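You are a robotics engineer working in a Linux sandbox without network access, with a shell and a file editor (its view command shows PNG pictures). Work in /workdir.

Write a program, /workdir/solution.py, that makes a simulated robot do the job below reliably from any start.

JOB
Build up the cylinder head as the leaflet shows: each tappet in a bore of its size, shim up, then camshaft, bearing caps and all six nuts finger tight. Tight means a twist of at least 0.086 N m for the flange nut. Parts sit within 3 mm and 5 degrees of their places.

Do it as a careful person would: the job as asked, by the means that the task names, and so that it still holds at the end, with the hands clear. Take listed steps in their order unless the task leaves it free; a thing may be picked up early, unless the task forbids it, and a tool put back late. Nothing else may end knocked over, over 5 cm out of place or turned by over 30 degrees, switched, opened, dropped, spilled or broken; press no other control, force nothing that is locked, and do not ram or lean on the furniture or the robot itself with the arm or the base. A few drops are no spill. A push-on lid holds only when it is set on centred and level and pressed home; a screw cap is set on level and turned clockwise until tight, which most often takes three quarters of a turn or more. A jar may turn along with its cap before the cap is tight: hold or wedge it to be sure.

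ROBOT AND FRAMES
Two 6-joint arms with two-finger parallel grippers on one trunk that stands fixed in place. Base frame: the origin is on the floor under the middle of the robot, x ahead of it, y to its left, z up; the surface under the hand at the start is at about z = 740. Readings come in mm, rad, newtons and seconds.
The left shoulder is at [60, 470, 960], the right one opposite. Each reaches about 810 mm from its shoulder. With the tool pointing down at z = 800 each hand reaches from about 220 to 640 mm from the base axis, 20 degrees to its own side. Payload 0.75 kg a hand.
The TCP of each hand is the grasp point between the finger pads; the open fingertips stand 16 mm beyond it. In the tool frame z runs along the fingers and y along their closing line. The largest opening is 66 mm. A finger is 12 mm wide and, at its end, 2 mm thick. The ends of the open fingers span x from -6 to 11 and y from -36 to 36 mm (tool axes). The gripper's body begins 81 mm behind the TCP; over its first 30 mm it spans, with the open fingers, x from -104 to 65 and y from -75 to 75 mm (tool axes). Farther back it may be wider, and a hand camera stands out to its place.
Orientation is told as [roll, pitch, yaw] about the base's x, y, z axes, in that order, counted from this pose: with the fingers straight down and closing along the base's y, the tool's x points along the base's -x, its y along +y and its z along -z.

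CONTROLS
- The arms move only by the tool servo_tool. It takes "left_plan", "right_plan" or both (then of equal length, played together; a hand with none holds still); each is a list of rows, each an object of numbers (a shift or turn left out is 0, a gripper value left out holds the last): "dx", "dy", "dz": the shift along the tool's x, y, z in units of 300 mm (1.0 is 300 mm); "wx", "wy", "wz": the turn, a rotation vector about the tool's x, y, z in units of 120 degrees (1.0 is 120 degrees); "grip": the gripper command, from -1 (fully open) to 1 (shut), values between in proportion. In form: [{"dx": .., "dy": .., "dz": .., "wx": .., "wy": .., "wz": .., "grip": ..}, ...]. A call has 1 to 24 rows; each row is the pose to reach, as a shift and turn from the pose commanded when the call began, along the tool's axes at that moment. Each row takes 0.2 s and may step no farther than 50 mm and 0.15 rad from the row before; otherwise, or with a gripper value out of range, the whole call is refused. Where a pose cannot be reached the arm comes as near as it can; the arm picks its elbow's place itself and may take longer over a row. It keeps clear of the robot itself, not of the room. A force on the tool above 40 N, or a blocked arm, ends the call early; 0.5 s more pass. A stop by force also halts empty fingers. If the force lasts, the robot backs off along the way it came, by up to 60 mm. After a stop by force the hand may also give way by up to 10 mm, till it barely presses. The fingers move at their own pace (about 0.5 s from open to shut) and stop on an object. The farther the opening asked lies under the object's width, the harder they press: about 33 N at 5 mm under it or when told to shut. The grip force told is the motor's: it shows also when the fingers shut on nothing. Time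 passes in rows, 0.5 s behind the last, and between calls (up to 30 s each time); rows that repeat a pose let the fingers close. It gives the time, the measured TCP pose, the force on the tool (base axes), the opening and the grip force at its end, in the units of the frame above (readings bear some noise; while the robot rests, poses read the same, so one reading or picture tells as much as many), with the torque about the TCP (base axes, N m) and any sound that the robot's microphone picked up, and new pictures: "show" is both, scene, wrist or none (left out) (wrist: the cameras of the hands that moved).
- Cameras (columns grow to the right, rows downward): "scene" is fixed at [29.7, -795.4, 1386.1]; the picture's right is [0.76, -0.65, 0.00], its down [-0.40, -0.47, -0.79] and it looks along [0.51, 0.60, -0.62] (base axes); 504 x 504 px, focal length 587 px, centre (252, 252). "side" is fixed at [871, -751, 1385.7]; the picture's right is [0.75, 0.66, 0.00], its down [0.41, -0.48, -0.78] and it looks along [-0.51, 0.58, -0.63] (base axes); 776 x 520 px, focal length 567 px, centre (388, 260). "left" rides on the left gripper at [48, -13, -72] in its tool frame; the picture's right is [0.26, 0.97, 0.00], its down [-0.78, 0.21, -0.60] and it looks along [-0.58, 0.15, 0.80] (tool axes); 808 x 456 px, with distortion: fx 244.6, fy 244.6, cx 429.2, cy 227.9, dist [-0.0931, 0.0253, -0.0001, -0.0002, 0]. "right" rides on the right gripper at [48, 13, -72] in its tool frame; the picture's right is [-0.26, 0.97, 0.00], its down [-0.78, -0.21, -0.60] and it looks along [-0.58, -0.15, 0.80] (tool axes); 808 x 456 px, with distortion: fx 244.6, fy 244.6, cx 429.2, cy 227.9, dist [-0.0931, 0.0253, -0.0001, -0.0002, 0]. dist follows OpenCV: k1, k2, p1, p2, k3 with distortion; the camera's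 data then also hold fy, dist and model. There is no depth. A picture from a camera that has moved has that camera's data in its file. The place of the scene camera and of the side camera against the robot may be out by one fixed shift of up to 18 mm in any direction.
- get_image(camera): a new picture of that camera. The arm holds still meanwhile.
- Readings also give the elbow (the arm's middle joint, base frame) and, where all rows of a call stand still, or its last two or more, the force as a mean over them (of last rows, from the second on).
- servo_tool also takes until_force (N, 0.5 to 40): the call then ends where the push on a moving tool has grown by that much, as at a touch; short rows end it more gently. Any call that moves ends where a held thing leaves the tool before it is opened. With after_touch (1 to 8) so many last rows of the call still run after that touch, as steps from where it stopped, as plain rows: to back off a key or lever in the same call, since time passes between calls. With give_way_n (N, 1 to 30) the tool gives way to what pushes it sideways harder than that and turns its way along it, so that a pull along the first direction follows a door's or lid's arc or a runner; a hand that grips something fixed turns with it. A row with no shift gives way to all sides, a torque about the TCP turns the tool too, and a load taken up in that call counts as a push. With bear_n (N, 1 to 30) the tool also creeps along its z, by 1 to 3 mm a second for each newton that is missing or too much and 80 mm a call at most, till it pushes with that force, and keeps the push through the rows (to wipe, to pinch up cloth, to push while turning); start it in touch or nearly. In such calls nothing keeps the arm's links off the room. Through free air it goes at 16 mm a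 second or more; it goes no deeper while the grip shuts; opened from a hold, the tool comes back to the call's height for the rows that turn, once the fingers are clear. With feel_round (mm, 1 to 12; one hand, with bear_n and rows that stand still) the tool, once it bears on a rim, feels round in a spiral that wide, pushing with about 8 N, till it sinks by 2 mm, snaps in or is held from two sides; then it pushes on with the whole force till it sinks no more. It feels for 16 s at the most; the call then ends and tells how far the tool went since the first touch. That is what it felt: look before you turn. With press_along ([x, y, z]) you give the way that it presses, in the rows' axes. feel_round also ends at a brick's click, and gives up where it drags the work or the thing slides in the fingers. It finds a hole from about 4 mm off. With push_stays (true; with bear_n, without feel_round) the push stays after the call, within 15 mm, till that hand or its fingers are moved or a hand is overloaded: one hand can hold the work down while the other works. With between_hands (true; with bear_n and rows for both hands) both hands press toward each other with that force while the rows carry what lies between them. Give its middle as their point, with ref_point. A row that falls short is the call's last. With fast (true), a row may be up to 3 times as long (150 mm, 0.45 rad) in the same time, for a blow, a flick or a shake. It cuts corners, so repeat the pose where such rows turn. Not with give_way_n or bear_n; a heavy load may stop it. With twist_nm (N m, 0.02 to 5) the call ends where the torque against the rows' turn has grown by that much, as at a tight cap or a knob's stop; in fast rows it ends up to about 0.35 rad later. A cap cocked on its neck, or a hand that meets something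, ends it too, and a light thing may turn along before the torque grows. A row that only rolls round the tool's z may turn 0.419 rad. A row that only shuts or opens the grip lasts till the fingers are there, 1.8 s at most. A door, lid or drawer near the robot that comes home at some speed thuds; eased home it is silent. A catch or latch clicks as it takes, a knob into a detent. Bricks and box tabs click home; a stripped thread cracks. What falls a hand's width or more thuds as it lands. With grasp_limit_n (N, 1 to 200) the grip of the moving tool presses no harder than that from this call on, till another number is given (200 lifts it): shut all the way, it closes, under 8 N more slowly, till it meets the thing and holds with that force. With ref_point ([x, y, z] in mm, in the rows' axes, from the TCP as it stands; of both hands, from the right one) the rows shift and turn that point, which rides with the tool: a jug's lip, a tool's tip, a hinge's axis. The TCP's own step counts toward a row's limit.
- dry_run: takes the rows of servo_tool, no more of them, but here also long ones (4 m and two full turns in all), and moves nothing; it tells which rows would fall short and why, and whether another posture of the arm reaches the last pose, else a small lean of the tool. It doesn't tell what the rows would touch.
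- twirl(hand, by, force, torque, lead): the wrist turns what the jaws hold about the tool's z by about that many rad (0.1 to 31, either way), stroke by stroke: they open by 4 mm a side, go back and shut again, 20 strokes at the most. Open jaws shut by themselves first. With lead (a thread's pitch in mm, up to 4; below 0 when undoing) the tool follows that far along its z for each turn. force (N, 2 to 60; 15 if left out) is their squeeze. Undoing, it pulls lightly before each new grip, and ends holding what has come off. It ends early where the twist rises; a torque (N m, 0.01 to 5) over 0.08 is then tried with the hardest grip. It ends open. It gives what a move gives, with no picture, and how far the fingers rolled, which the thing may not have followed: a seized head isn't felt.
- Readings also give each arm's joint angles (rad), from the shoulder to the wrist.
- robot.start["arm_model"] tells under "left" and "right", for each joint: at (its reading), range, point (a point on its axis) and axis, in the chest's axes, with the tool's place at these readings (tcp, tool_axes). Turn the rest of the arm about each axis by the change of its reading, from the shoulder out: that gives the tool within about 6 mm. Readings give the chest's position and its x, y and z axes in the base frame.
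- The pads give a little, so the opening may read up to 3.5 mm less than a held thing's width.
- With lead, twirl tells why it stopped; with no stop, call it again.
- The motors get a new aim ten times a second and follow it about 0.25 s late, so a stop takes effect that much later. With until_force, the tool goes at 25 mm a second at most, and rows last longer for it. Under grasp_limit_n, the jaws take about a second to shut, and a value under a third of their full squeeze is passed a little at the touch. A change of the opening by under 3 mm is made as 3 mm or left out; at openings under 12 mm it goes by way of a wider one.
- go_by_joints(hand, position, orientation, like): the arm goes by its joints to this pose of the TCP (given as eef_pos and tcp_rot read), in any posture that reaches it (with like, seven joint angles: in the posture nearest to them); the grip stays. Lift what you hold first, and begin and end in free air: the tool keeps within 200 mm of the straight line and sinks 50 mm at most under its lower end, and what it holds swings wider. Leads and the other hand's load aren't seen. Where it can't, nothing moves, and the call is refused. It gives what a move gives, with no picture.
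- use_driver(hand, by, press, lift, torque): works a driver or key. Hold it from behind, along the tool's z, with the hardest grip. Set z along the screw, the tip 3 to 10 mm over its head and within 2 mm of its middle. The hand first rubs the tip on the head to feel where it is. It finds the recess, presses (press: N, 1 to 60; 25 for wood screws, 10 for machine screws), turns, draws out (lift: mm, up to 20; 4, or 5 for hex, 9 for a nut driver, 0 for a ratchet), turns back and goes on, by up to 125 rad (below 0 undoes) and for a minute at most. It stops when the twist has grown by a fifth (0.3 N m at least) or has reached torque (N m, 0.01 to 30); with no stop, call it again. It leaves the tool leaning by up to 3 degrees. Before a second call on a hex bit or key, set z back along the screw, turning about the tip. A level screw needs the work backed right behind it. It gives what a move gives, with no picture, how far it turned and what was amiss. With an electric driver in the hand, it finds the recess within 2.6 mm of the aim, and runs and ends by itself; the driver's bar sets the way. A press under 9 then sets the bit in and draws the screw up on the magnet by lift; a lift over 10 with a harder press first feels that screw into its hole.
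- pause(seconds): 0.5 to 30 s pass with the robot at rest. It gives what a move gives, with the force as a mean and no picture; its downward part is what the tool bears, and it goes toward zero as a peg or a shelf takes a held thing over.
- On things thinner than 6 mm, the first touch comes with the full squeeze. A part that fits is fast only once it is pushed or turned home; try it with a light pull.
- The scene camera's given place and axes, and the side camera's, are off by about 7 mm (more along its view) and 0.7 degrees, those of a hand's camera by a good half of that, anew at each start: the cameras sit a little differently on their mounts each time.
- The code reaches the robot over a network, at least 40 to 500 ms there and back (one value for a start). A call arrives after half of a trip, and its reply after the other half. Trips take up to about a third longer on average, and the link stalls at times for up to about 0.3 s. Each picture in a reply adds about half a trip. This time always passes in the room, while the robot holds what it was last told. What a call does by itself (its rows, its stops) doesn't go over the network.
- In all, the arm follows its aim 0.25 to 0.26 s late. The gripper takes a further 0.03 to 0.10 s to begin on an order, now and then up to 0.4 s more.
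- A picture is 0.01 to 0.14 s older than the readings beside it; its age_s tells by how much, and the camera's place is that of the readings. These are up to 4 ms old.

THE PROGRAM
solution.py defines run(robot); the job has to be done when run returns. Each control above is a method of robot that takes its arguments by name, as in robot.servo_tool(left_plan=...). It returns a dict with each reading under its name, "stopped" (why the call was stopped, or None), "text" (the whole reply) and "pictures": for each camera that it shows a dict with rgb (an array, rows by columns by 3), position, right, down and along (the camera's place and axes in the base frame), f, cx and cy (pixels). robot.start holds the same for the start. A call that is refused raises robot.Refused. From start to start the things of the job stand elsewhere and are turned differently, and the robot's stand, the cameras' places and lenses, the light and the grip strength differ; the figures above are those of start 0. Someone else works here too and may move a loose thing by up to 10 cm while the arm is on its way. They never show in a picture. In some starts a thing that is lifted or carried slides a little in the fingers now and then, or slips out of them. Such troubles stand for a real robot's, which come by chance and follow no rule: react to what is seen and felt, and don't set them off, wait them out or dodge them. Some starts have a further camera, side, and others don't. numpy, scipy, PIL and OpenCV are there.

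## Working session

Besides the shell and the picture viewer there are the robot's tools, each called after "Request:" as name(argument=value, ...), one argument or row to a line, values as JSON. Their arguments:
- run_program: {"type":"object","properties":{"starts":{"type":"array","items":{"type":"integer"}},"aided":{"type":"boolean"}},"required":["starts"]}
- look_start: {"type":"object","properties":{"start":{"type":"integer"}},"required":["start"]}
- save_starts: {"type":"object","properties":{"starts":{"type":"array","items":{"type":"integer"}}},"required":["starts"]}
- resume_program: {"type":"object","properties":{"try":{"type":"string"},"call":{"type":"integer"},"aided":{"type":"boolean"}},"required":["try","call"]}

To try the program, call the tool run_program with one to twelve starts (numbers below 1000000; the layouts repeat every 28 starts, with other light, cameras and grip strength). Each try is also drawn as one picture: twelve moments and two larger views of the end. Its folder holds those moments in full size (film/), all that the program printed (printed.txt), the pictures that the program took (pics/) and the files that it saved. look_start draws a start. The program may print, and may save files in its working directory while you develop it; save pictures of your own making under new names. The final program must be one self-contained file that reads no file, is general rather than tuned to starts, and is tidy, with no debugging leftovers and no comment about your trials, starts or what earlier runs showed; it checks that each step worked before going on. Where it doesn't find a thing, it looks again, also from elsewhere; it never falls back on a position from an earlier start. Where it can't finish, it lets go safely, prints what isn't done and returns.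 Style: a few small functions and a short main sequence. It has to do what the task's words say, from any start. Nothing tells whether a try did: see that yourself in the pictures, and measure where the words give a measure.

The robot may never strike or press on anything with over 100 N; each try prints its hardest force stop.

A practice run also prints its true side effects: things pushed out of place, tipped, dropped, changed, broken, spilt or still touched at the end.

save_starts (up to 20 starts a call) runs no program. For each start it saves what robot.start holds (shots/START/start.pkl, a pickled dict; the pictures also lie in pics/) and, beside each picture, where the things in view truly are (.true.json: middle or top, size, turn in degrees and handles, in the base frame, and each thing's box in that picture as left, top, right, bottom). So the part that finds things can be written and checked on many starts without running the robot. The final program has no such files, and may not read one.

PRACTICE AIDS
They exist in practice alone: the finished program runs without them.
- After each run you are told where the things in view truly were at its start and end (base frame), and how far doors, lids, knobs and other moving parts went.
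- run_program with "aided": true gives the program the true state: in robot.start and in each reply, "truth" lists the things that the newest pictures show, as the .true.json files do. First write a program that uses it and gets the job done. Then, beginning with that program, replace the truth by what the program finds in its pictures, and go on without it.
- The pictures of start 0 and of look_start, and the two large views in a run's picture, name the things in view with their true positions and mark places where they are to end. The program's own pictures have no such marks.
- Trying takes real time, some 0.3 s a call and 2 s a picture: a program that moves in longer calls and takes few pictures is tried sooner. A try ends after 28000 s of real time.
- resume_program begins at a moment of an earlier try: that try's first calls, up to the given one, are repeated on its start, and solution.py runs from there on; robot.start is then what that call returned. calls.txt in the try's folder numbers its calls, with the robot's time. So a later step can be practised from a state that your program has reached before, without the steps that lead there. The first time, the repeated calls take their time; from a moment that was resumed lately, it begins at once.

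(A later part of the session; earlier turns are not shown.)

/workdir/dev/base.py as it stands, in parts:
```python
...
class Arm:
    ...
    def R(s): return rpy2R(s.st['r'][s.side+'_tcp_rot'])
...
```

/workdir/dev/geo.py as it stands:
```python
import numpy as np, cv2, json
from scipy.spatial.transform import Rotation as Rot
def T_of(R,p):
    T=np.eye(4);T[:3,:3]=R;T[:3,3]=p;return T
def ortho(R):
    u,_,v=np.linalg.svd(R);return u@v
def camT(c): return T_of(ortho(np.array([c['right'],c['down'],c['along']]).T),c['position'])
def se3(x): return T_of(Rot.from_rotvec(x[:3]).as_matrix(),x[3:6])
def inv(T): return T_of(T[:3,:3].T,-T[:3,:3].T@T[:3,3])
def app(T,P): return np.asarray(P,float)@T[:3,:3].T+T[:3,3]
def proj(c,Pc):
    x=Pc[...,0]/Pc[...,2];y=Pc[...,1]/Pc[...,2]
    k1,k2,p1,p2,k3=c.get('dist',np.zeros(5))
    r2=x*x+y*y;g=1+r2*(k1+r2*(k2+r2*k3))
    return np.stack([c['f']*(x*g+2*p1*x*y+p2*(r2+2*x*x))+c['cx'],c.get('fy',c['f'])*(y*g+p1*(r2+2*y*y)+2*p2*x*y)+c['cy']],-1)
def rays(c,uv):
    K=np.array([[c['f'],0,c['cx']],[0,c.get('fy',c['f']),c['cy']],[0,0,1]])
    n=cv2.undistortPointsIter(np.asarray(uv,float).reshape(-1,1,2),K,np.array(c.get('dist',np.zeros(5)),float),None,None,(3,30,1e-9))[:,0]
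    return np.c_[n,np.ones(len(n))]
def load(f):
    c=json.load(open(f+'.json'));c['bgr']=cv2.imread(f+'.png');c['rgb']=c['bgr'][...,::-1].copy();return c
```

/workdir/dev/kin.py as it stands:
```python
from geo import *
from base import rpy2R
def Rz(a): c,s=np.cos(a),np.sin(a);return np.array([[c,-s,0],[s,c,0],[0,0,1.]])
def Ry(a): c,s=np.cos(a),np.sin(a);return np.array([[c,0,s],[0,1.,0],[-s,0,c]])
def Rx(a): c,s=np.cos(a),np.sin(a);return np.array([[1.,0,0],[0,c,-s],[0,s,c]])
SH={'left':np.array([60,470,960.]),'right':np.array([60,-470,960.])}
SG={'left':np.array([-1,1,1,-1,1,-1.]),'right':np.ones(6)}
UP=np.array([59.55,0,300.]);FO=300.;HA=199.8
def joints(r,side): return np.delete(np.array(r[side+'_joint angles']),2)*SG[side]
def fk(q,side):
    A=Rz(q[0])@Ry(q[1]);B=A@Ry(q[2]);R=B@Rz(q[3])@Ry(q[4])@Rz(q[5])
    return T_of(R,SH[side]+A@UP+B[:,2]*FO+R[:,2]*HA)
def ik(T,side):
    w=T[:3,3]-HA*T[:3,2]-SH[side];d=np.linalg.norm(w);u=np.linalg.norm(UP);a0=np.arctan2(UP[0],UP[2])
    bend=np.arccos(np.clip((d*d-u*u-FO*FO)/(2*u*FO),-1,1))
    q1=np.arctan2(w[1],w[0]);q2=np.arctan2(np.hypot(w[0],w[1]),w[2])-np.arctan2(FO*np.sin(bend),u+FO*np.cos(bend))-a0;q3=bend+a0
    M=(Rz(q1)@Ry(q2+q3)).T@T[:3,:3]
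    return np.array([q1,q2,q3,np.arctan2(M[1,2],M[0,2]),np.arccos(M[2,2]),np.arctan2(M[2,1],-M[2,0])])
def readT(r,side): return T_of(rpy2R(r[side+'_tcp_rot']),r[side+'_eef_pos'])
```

```bash
cd /workdir && cat > dev/cal2.py <<'E'
from kin import *
import pickle
from scipy.optimize import least_squares
np.set_printoptions(precision=2,suppress=True,linewidth=220)
D=pickle.load(open('tmp/cal1.pkl','rb'))
def loads(q):
    # gravity torque shapes on each joint (N m, rough masses)
    A=Rz(q[0])@Ry(q[1]);B=A@Ry(q[2]);C=B@Rz(q[3]);E=C@Ry(q[4]);R=E@Rz(q[5])
    el=A@UP;wr=el+B[:,2]*FO
    pts=[(.8,el*.6,1),(.35,el+B[:,2]*110,2),(.45,el+B[:,2]*260,3),(.15,wr+R[:,2]*45,4),(.6,wr+R[:,2]*95-R[:,0]*12,5)]
    ax=[(np.zeros(3),np.array([0,0,1.])),(np.zeros(3),A[:,1]),(el,A[:,1]),(el,B[:,2]),(wr,C[:,1]),(wr,R[:,2])]
    return np.array([sum(np.cross(p-o,[0,0,-9.81e-3*m])@a for m,p,k in pts if k>=j) for j,(o,a) in enumerate(ax)])
def log6(T): return np.r_[Rot.from_matrix(T[:3,:3]).as_rotvec(),T[:3,3]]
if __name__=='__main__':
  for s,(H0,obs) in D.items():
    obs=[o for o in obs if o['q']>.5]
    for o in obs:
        o['qr']=ik(o['read'],o['side']);o['tau']=loads(o['qr']);o['dir']=np.sign(o['qr']-ik(o['prev'],o['side']));o['X']=inv(o['read'])@o['cam'];o['e']=ik(o['cmd'],o['side'])-o['qr']
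    def res(x,mode,full=False):
        H=H0@se3(np.r_[0,0,x[0],x[1:4]]);out=[]
        for o in obs:
            p=x[4:].reshape(2,-1)[int(o['side']=='right')];t=o['tau']
            q=o['qr']+p[:6]+(p[6:12]*t if 'c' in mode else 0)+(p[12:18]*o['dir'] if 'b' in mode else 0)+(p[24:30]*np.tanh(t/.05) if 's' in mode else 0)+(p[30:36]*(o['qr']-[0,.5,1.2,0,1.2,0]) if 'g' in mode else 0)
            pred=fk(q,o['side'])@se3(p[18:24])
            true=H@inv(o['T'])@inv(o['X'])
            e=log6(inv(pred)@true);out.append(np.r_[e[:3]*180/np.pi,e[3:]])
        out=np.array(out)
        if full: return out
        return np.r_[(out*[3,3,3,1,1,1]).ravel(),x[0],x[1:3]/30,x[3]/1,(x[4:].reshape(2,-1)*np.r_[[5]*6,[10]*6,[5]*6,[50]*3,[.1]*3,[10]*6,[10]*6]).ravel()]
    for mode in ('','c','cb','cs','cg','cbsg'):
        x=least_squares(res,np.zeros(4+72),args=(mode,),loss='soft_l1',x_scale='jac',max_nfev=12).x
        r=res(x,mode,True);print(s,mode,'rms',np.sqrt((r**2).mean(0)),'H',x[:4])
        if mode in('cs','cbsg'):
            for p in x[4:].reshape(2,-1): print('    off',np.degrees(p[:6]),'flex',np.degrees(p[6:12]),'dir',np.degrees(p[12:18]),'sgn',np.degrees(p[24:30]),'gain',p[30:36]*100)
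E
time python3 dev/cal2.py
```

```text
2  rms [0.09 0.14 0.09 0.34 0.42 0.53] H [  0.   -19.79  -1.66   0.72]
2 c rms [0.11 0.15 0.08 0.99 0.43 0.68] H [ -0.   -22.83  -3.67   0.7 ]
2 cb rms [0.11 0.15 0.08 1.03 0.44 0.69] H [ -0.   -22.84  -3.68   0.73]
2 cs rms [0.23 0.28 0.13 2.05 0.63 1.31] H [  0.   -15.34   0.02   0.13]
    off [ 0.51 -0.14  0.03 -1.45  0.57 -2.01] flex [-0.   -0.01  0.    0.16  1.37 -1.92] dir [-0.  0.  0.  0.  0.  0.] sgn [ 0.   -0.14  0.03 -0.1   0.57  0.32] gain [-0. -0.  0. -0.  0.  0.]
    off [ 0.47  0.05  0.01  0.61 -0.32  1.7 ] flex [ 0.    0.    0.    0.62 -0.24  0.12] dir [ 0.  0.  0. -0.  0.  0.] sgn [-0.    0.05  0.01  0.05 -0.3   0.27] gain [0. 0. 0. 0. 0. 0.]
2 cg rms [0.1  0.13 0.06 0.49 0.57 0.53] H [  0.   -18.79  -1.6    0.22]
2 cbsg rms [0.1  0.12 0.07 0.51 0.35 0.31] H [  0.   -19.17  -1.29   0.08]
    off [ 0.96 -0.11  0.26 -1.98  0.49 -1.75] flex [-0.   -0.02 -0.01  0.19 -1.3   0.03] dir [-0.   -0.02 -0.01 -0.01  0.   -0.01] sgn [-0.   -0.11  0.25 -0.17  0.5  -0.17] gain [-0.08 -0.5  -0.97  0.12 -1.06  0.52]
    off [ 0.11 -0.02  0.14  0.72 -0.56  1.87] flex [-0.   -0.    0.03  0.33  0.35  0.01] dir [-0.    0.   -0.02 -0.01 -0.   -0.01] sgn [ 0.   -0.02  0.14 -0.06 -0.47 -0.14] gain [ 0.03 -0.19 -0.08  0.17  0.05  0.08]
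4  rms [0.09 0.09 0.07 0.33 0.28 0.23] H [ -0.02 -17.79   2.35   1.36]
4 c rms [0.09 0.09 0.06 0.34 0.27 0.24] H [ -0.02 -17.87   2.48   0.93]
4 cb rms [0.09 0.1  0.06 0.31 0.27 0.23] H [ -0.02 -18.09   2.59   0.85]
4 cs rms [0.09 0.09 0.06 0.34 0.27 0.24] H [ -0.02 -17.88   2.45   0.9 ]
    off [ 0.13 -0.32  0.59 -1.59 -0.84 -0.44] flex [-0.    0.   -0.02  0.38  0.1  -0.15] dir [ 0.  0.  0. -0. -0.  0.] sgn [-0.   -0.08  0.15 -0.02  0.4   0.01] gain [-0. -0.  0. -0. -0.  0.]
    off [-1.47 -0.11  0.06  2.27  3.07  2.13] flex [ 0.   -0.   -0.02  0.85 -0.04  0.03] dir [ 0.  0. -0. -0. -0.  0.] sgn [ 0.   -0.03  0.02 -0.07  0.6  -0.14] gain [0. 0. 0. 0. 0. 0.]
4 cg rms [0.09 0.09 0.06 0.29 0.24 0.2 ] H [ -0.02 -17.8    3.58   0.75]
4 cbsg rms [0.09 0.09 0.06 0.26 0.24 0.18] H [ -0.02 -17.86   3.7    0.59]
    off [ 0.15  1.16  0.11 -1.62 -0.79 -0.49] flex [-0.   -0.25  0.2   0.75 -0.41 -0.15] dir [-0.   -0.01 -0.01 -0.   -0.01  0.  ] sgn [ 0.    0.29  0.03 -0.04  0.3  -0.18] gain [ 0.18  1.71 -0.49  0.4  -0.36  0.24]
    off [-1.65 -0.24  0.61  2.33  2.8   2.12] flex [ 0.   -0.   -0.12  0.85  0.2   0.04] dir [-0.   -0.02 -0.   -0.01 -0.   -0.01] sgn [ 0.   -0.06  0.15 -0.08  0.72 -0.21] gain [ 0.46 -0.33 -0.53 -0.01 -0.23  0.11]
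17  rms [0.09 0.09 0.04 0.3  0.19 0.25] H [  0.    -4.22 -16.21   0.61]
17 c rms [0.08 0.09 0.04 0.28 0.18 0.24] H [  0.    -4.48 -16.24   0.72]
17 cb rms [0.08 0.09 0.04 0.28 0.19 0.26] H [  0.    -4.32 -16.09   0.72]
17 cs rms [0.08 0.08 0.04 0.33 0.17 0.23] H [  0.    -4.21 -16.03   0.78]
    off [ 0.6   0.4  -1.31 -2.69 -1.1   0.83] flex [-0.   -0.02  0.35  0.39 -0.34  0.16] dir [ 0.  0. -0. -0.  0.  0.] sgn [ 0.    0.1  -0.33 -0.07 -0.54  0.05] gain [-0.  0. -0.  0. -0.  0.]
    off [-2.38  0.2  -0.48  4.26  0.98 -0.76] flex [-0.    0.01  0.04 -0.25  0.04  0.06] dir [-0.  0. -0. -0. -0.  0.] sgn [-0.    0.05 -0.12  0.01  0.08 -0.01] gain [0. 0. 0. 0. 0. 0.]
17 cg rms [0.08 0.07 0.04 0.27 0.18 0.23] H [  0.    -4.45 -15.43   0.54]
17 cbsg rms [0.08 0.07 0.04 0.26 0.18 0.23] H [  0.    -4.7  -15.44   0.41]
    off [ 0.41  0.72 -1.65 -2.71 -1.    0.8 ] flex [ 0.   -0.06  0.45  0.75 -0.62  0.08] dir [ 0.    0.   -0.    0.    0.01  0.01] sgn [ 0.    0.18 -0.41 -0.09 -0.72 -0.11] gain [-0.26  0.06 -0.31  0.57 -0.16  0.19]
    off [-2.58  0.51 -0.49  4.3   0.78 -0.81] flex [-0.   -0.06  0.13  0.05  0.42 -0.08] dir [ 0.   -0.01 -0.01 -0.   -0.   -0.01] sgn [ 0.    0.13 -0.12 -0.01  0.07 -0.3 ] gain [ 0.41  0.41 -0.27  0.42  0.07  0.22]
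13  rms [0.14 0.12 0.1  0.42 0.33 0.57] H [-0.01 -6.06 -4.83  0.23]
13 c rms [0.14 0.11 0.09 0.42 0.34 0.54] H [-0.01 -6.12 -5.15  0.2 ]
13 cb rms [0.14 0.11 0.09 0.38 0.3  0.54] H [-0.01 -6.13 -5.07  0.21]
13 cs rms [0.14 0.11 0.09 0.42 0.34 0.54] H [-0.01 -6.11 -5.16  0.23]
    off [ 0.76  0.66  0.28 -1.57  0.1   2.73] flex [ 0.   -0.01 -0.36 -0.51 -0.02 -0.42] dir [ 0. -0. -0.  0.  0.  0.] sgn [0.   0.17 0.07 0.1  0.03 0.17] gain [0. 0. 0. 0. 0. 0.]
    off [ 0.28  0.38  0.56 -1.41 -0.49 -3.14] flex [ 0.   -0.   -0.29  0.01  0.12  0.1 ] dir [-0.  0. -0. -0. -0. -0.] sgn [-0.    0.09  0.14  0.01 -0.23  0.05] gain [0. 0. 0. 0. 0. 0.]
13 cg rms [0.19 0.2  0.11 0.58 0.53 0.59] H [ 0.   -3.18 -1.7   0.5 ]
13 cbsg rms [0.19 0.19 0.1  0.52 0.5  0.58] H [ 0.   -3.12 -1.64  0.52]
    off [ 0.29 -0.01  0.1  -1.23 -0.04  1.06] flex [-0.   -0.    0.02  0.44 -0.26 -0.7 ] dir [-0.01 -0.02 -0.02 -0.04 -0.02 -0.05] sgn [ 0.   -0.01  0.1   0.01 -0.04 -0.16] gain [-0.71 -0.36 -0.44  0.32  0.84  0.27]
    off [ 0.26 -0.04 -0.02 -1.28 -0.24 -2.52] flex [-0.   -0.   -0.   -0.06 -0.12 -0.34] dir [ 0.    0.   -0.03 -0.03 -0.04 -0.02] sgn [-0.   -0.04 -0.02  0.   -0.24  0.61] gain [ 1.    0.56  0.27 -0.95 -0.27 -0.28]
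7  rms [0.08 0.09 0.08 0.39 0.29 0.27] H [ 0.01 -1.84 10.37  0.76]
7 c rms [0.09 0.09 0.07 0.38 0.28 0.26] H [ 0.01 -1.44 10.27  0.6 ]
7 cb rms [0.08 0.08 0.05 0.31 0.21 0.22] H [ 0.01 -1.5  10.35  0.59]
7 cs rms [0.09 0.09 0.07 0.38 0.28 0.26] H [ 0.01 -1.47 10.24  0.57]
    off [ 1.07 -0.07  0.32 -2.97 -0.85 -3.8 ] flex [-0.    0.01 -0.09  0.13  0.07  0.08] dir [-0. -0. -0. -0. -0. -0.] sgn [ 0.   -0.02  0.08  0.04  0.41  0.02] gain [-0.  0.  0. -0. -0.  0.]
    off [-0.16  0.34  0.22 -0.22  0.22 -0.57] flex [-0.    0.   -0.18 -0.12  0.52 -0.07] dir [-0.  0.  0.  0. -0.  0.] sgn [-0.    0.08  0.06  0.01  0.06 -0.12] gain [0. 0. 0. 0. 0. 0.]
7 cg rms [0.08 0.09 0.07 0.38 0.28 0.24] H [ 0.01 -1.72  9.91  0.49]
7 cbsg rms [0.07 0.08 0.05 0.31 0.21 0.21] H [ 0.01 -1.88 10.15  0.44]
    off [ 0.96  1.38 -1.29 -2.97 -0.92 -3.8 ] flex [-0.   -0.22  0.41  0.19 -0.27  0.09] dir [-0.   -0.01 -0.03 -0.03 -0.04 -0.02] sgn [ 0.    0.34 -0.32  0.03  0.53 -0.03] gain [-0.18  1.76  0.18  0.12  0.12  0.07]
    off [-0.25  0.18 -0.43 -0.23  0.23 -0.57] flex [ 0.    0.02  0.05 -0.21  0.22 -0.07] dir [-0.   -0.01 -0.03 -0.03 -0.04 -0.05] sgn [ 0.    0.05 -0.11 -0.01  0.07 -0.16] gain [ 0.13 -0.3  -0.15 -0.2  -0.31  0.06]
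19  rms [0.12 0.12 0.08 0.39 0.42 0.46] H [ 0.    5.16  2.13 -0.29]
19 c rms [0.1  0.12 0.07 0.31 0.4  0.49] H [ 0.01  5.83  1.07 -0.32]
19 cb rms [0.09 0.11 0.06 0.32 0.39 0.49] H [ 0.01  6.32  1.26 -0.34]
19 cs rms [0.26 0.4  0.15 1.17 0.62 0.96] H [ 0.    2.15 -1.97  0.21]
    off [-0.78  0.25 -0.21  2.89 -0.48  2.32] flex [ 0.    0.03 -0.05  0.25 -1.49  1.18] dir [-0.  0.  0. -0. -0. -0.] sgn [ 0.    0.25 -0.21 -0.16 -0.48 -0.  ] gain [0. 0. 0. 0. 0. 0.]
    off [ 0.47  0.16 -0.07 -2.97 -0.68  1.35] flex [ 0.    0.02 -0.01 -0.42  0.32 -0.23] dir [-0. -0.  0. -0.  0. -0.] sgn [ 0.    0.16 -0.07 -0.03 -0.52 -0.02] gain [0. 0. 0. 0. 0. 0.]
19 cg rms [0.07 0.09 0.09 0.3  0.29 0.29] H [ 0.01  6.55 -0.26 -0.38]
19 cbsg rms [0.07 0.08 0.08 0.25 0.24 0.26] H [ 0.01  6.8  -0.74 -0.24]
    off [-1.15 -0.03 -0.77  3.78 -0.56  1.16] flex [-0.    0.13  0.13  0.15  0.77  0.07] dir [-0.   -0.01 -0.02 -0.03 -0.03 -0.03] sgn [ 0.   -0.03 -0.56  0.02 -0.28  0.33] gain [-0.3  -0.16  1.05 -0.38  0.74 -0.4 ]
    off [ 1.81  0.65 -0.9  -3.54 -0.59  3.31] flex [-0.    0.06 -0.03  0.63  0.12 -0.05] dir [-0.01  0.   -0.02 -0.03 -0.02 -0.03] sgn [ 0.    0.5  -0.66 -0.11  0.09  0.11] gain [-1.48 -0.42  0.88 -0.01  0.37 -0.33]
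real	2m48.884s
user	3m28.121s
sys	0m0.229s
```

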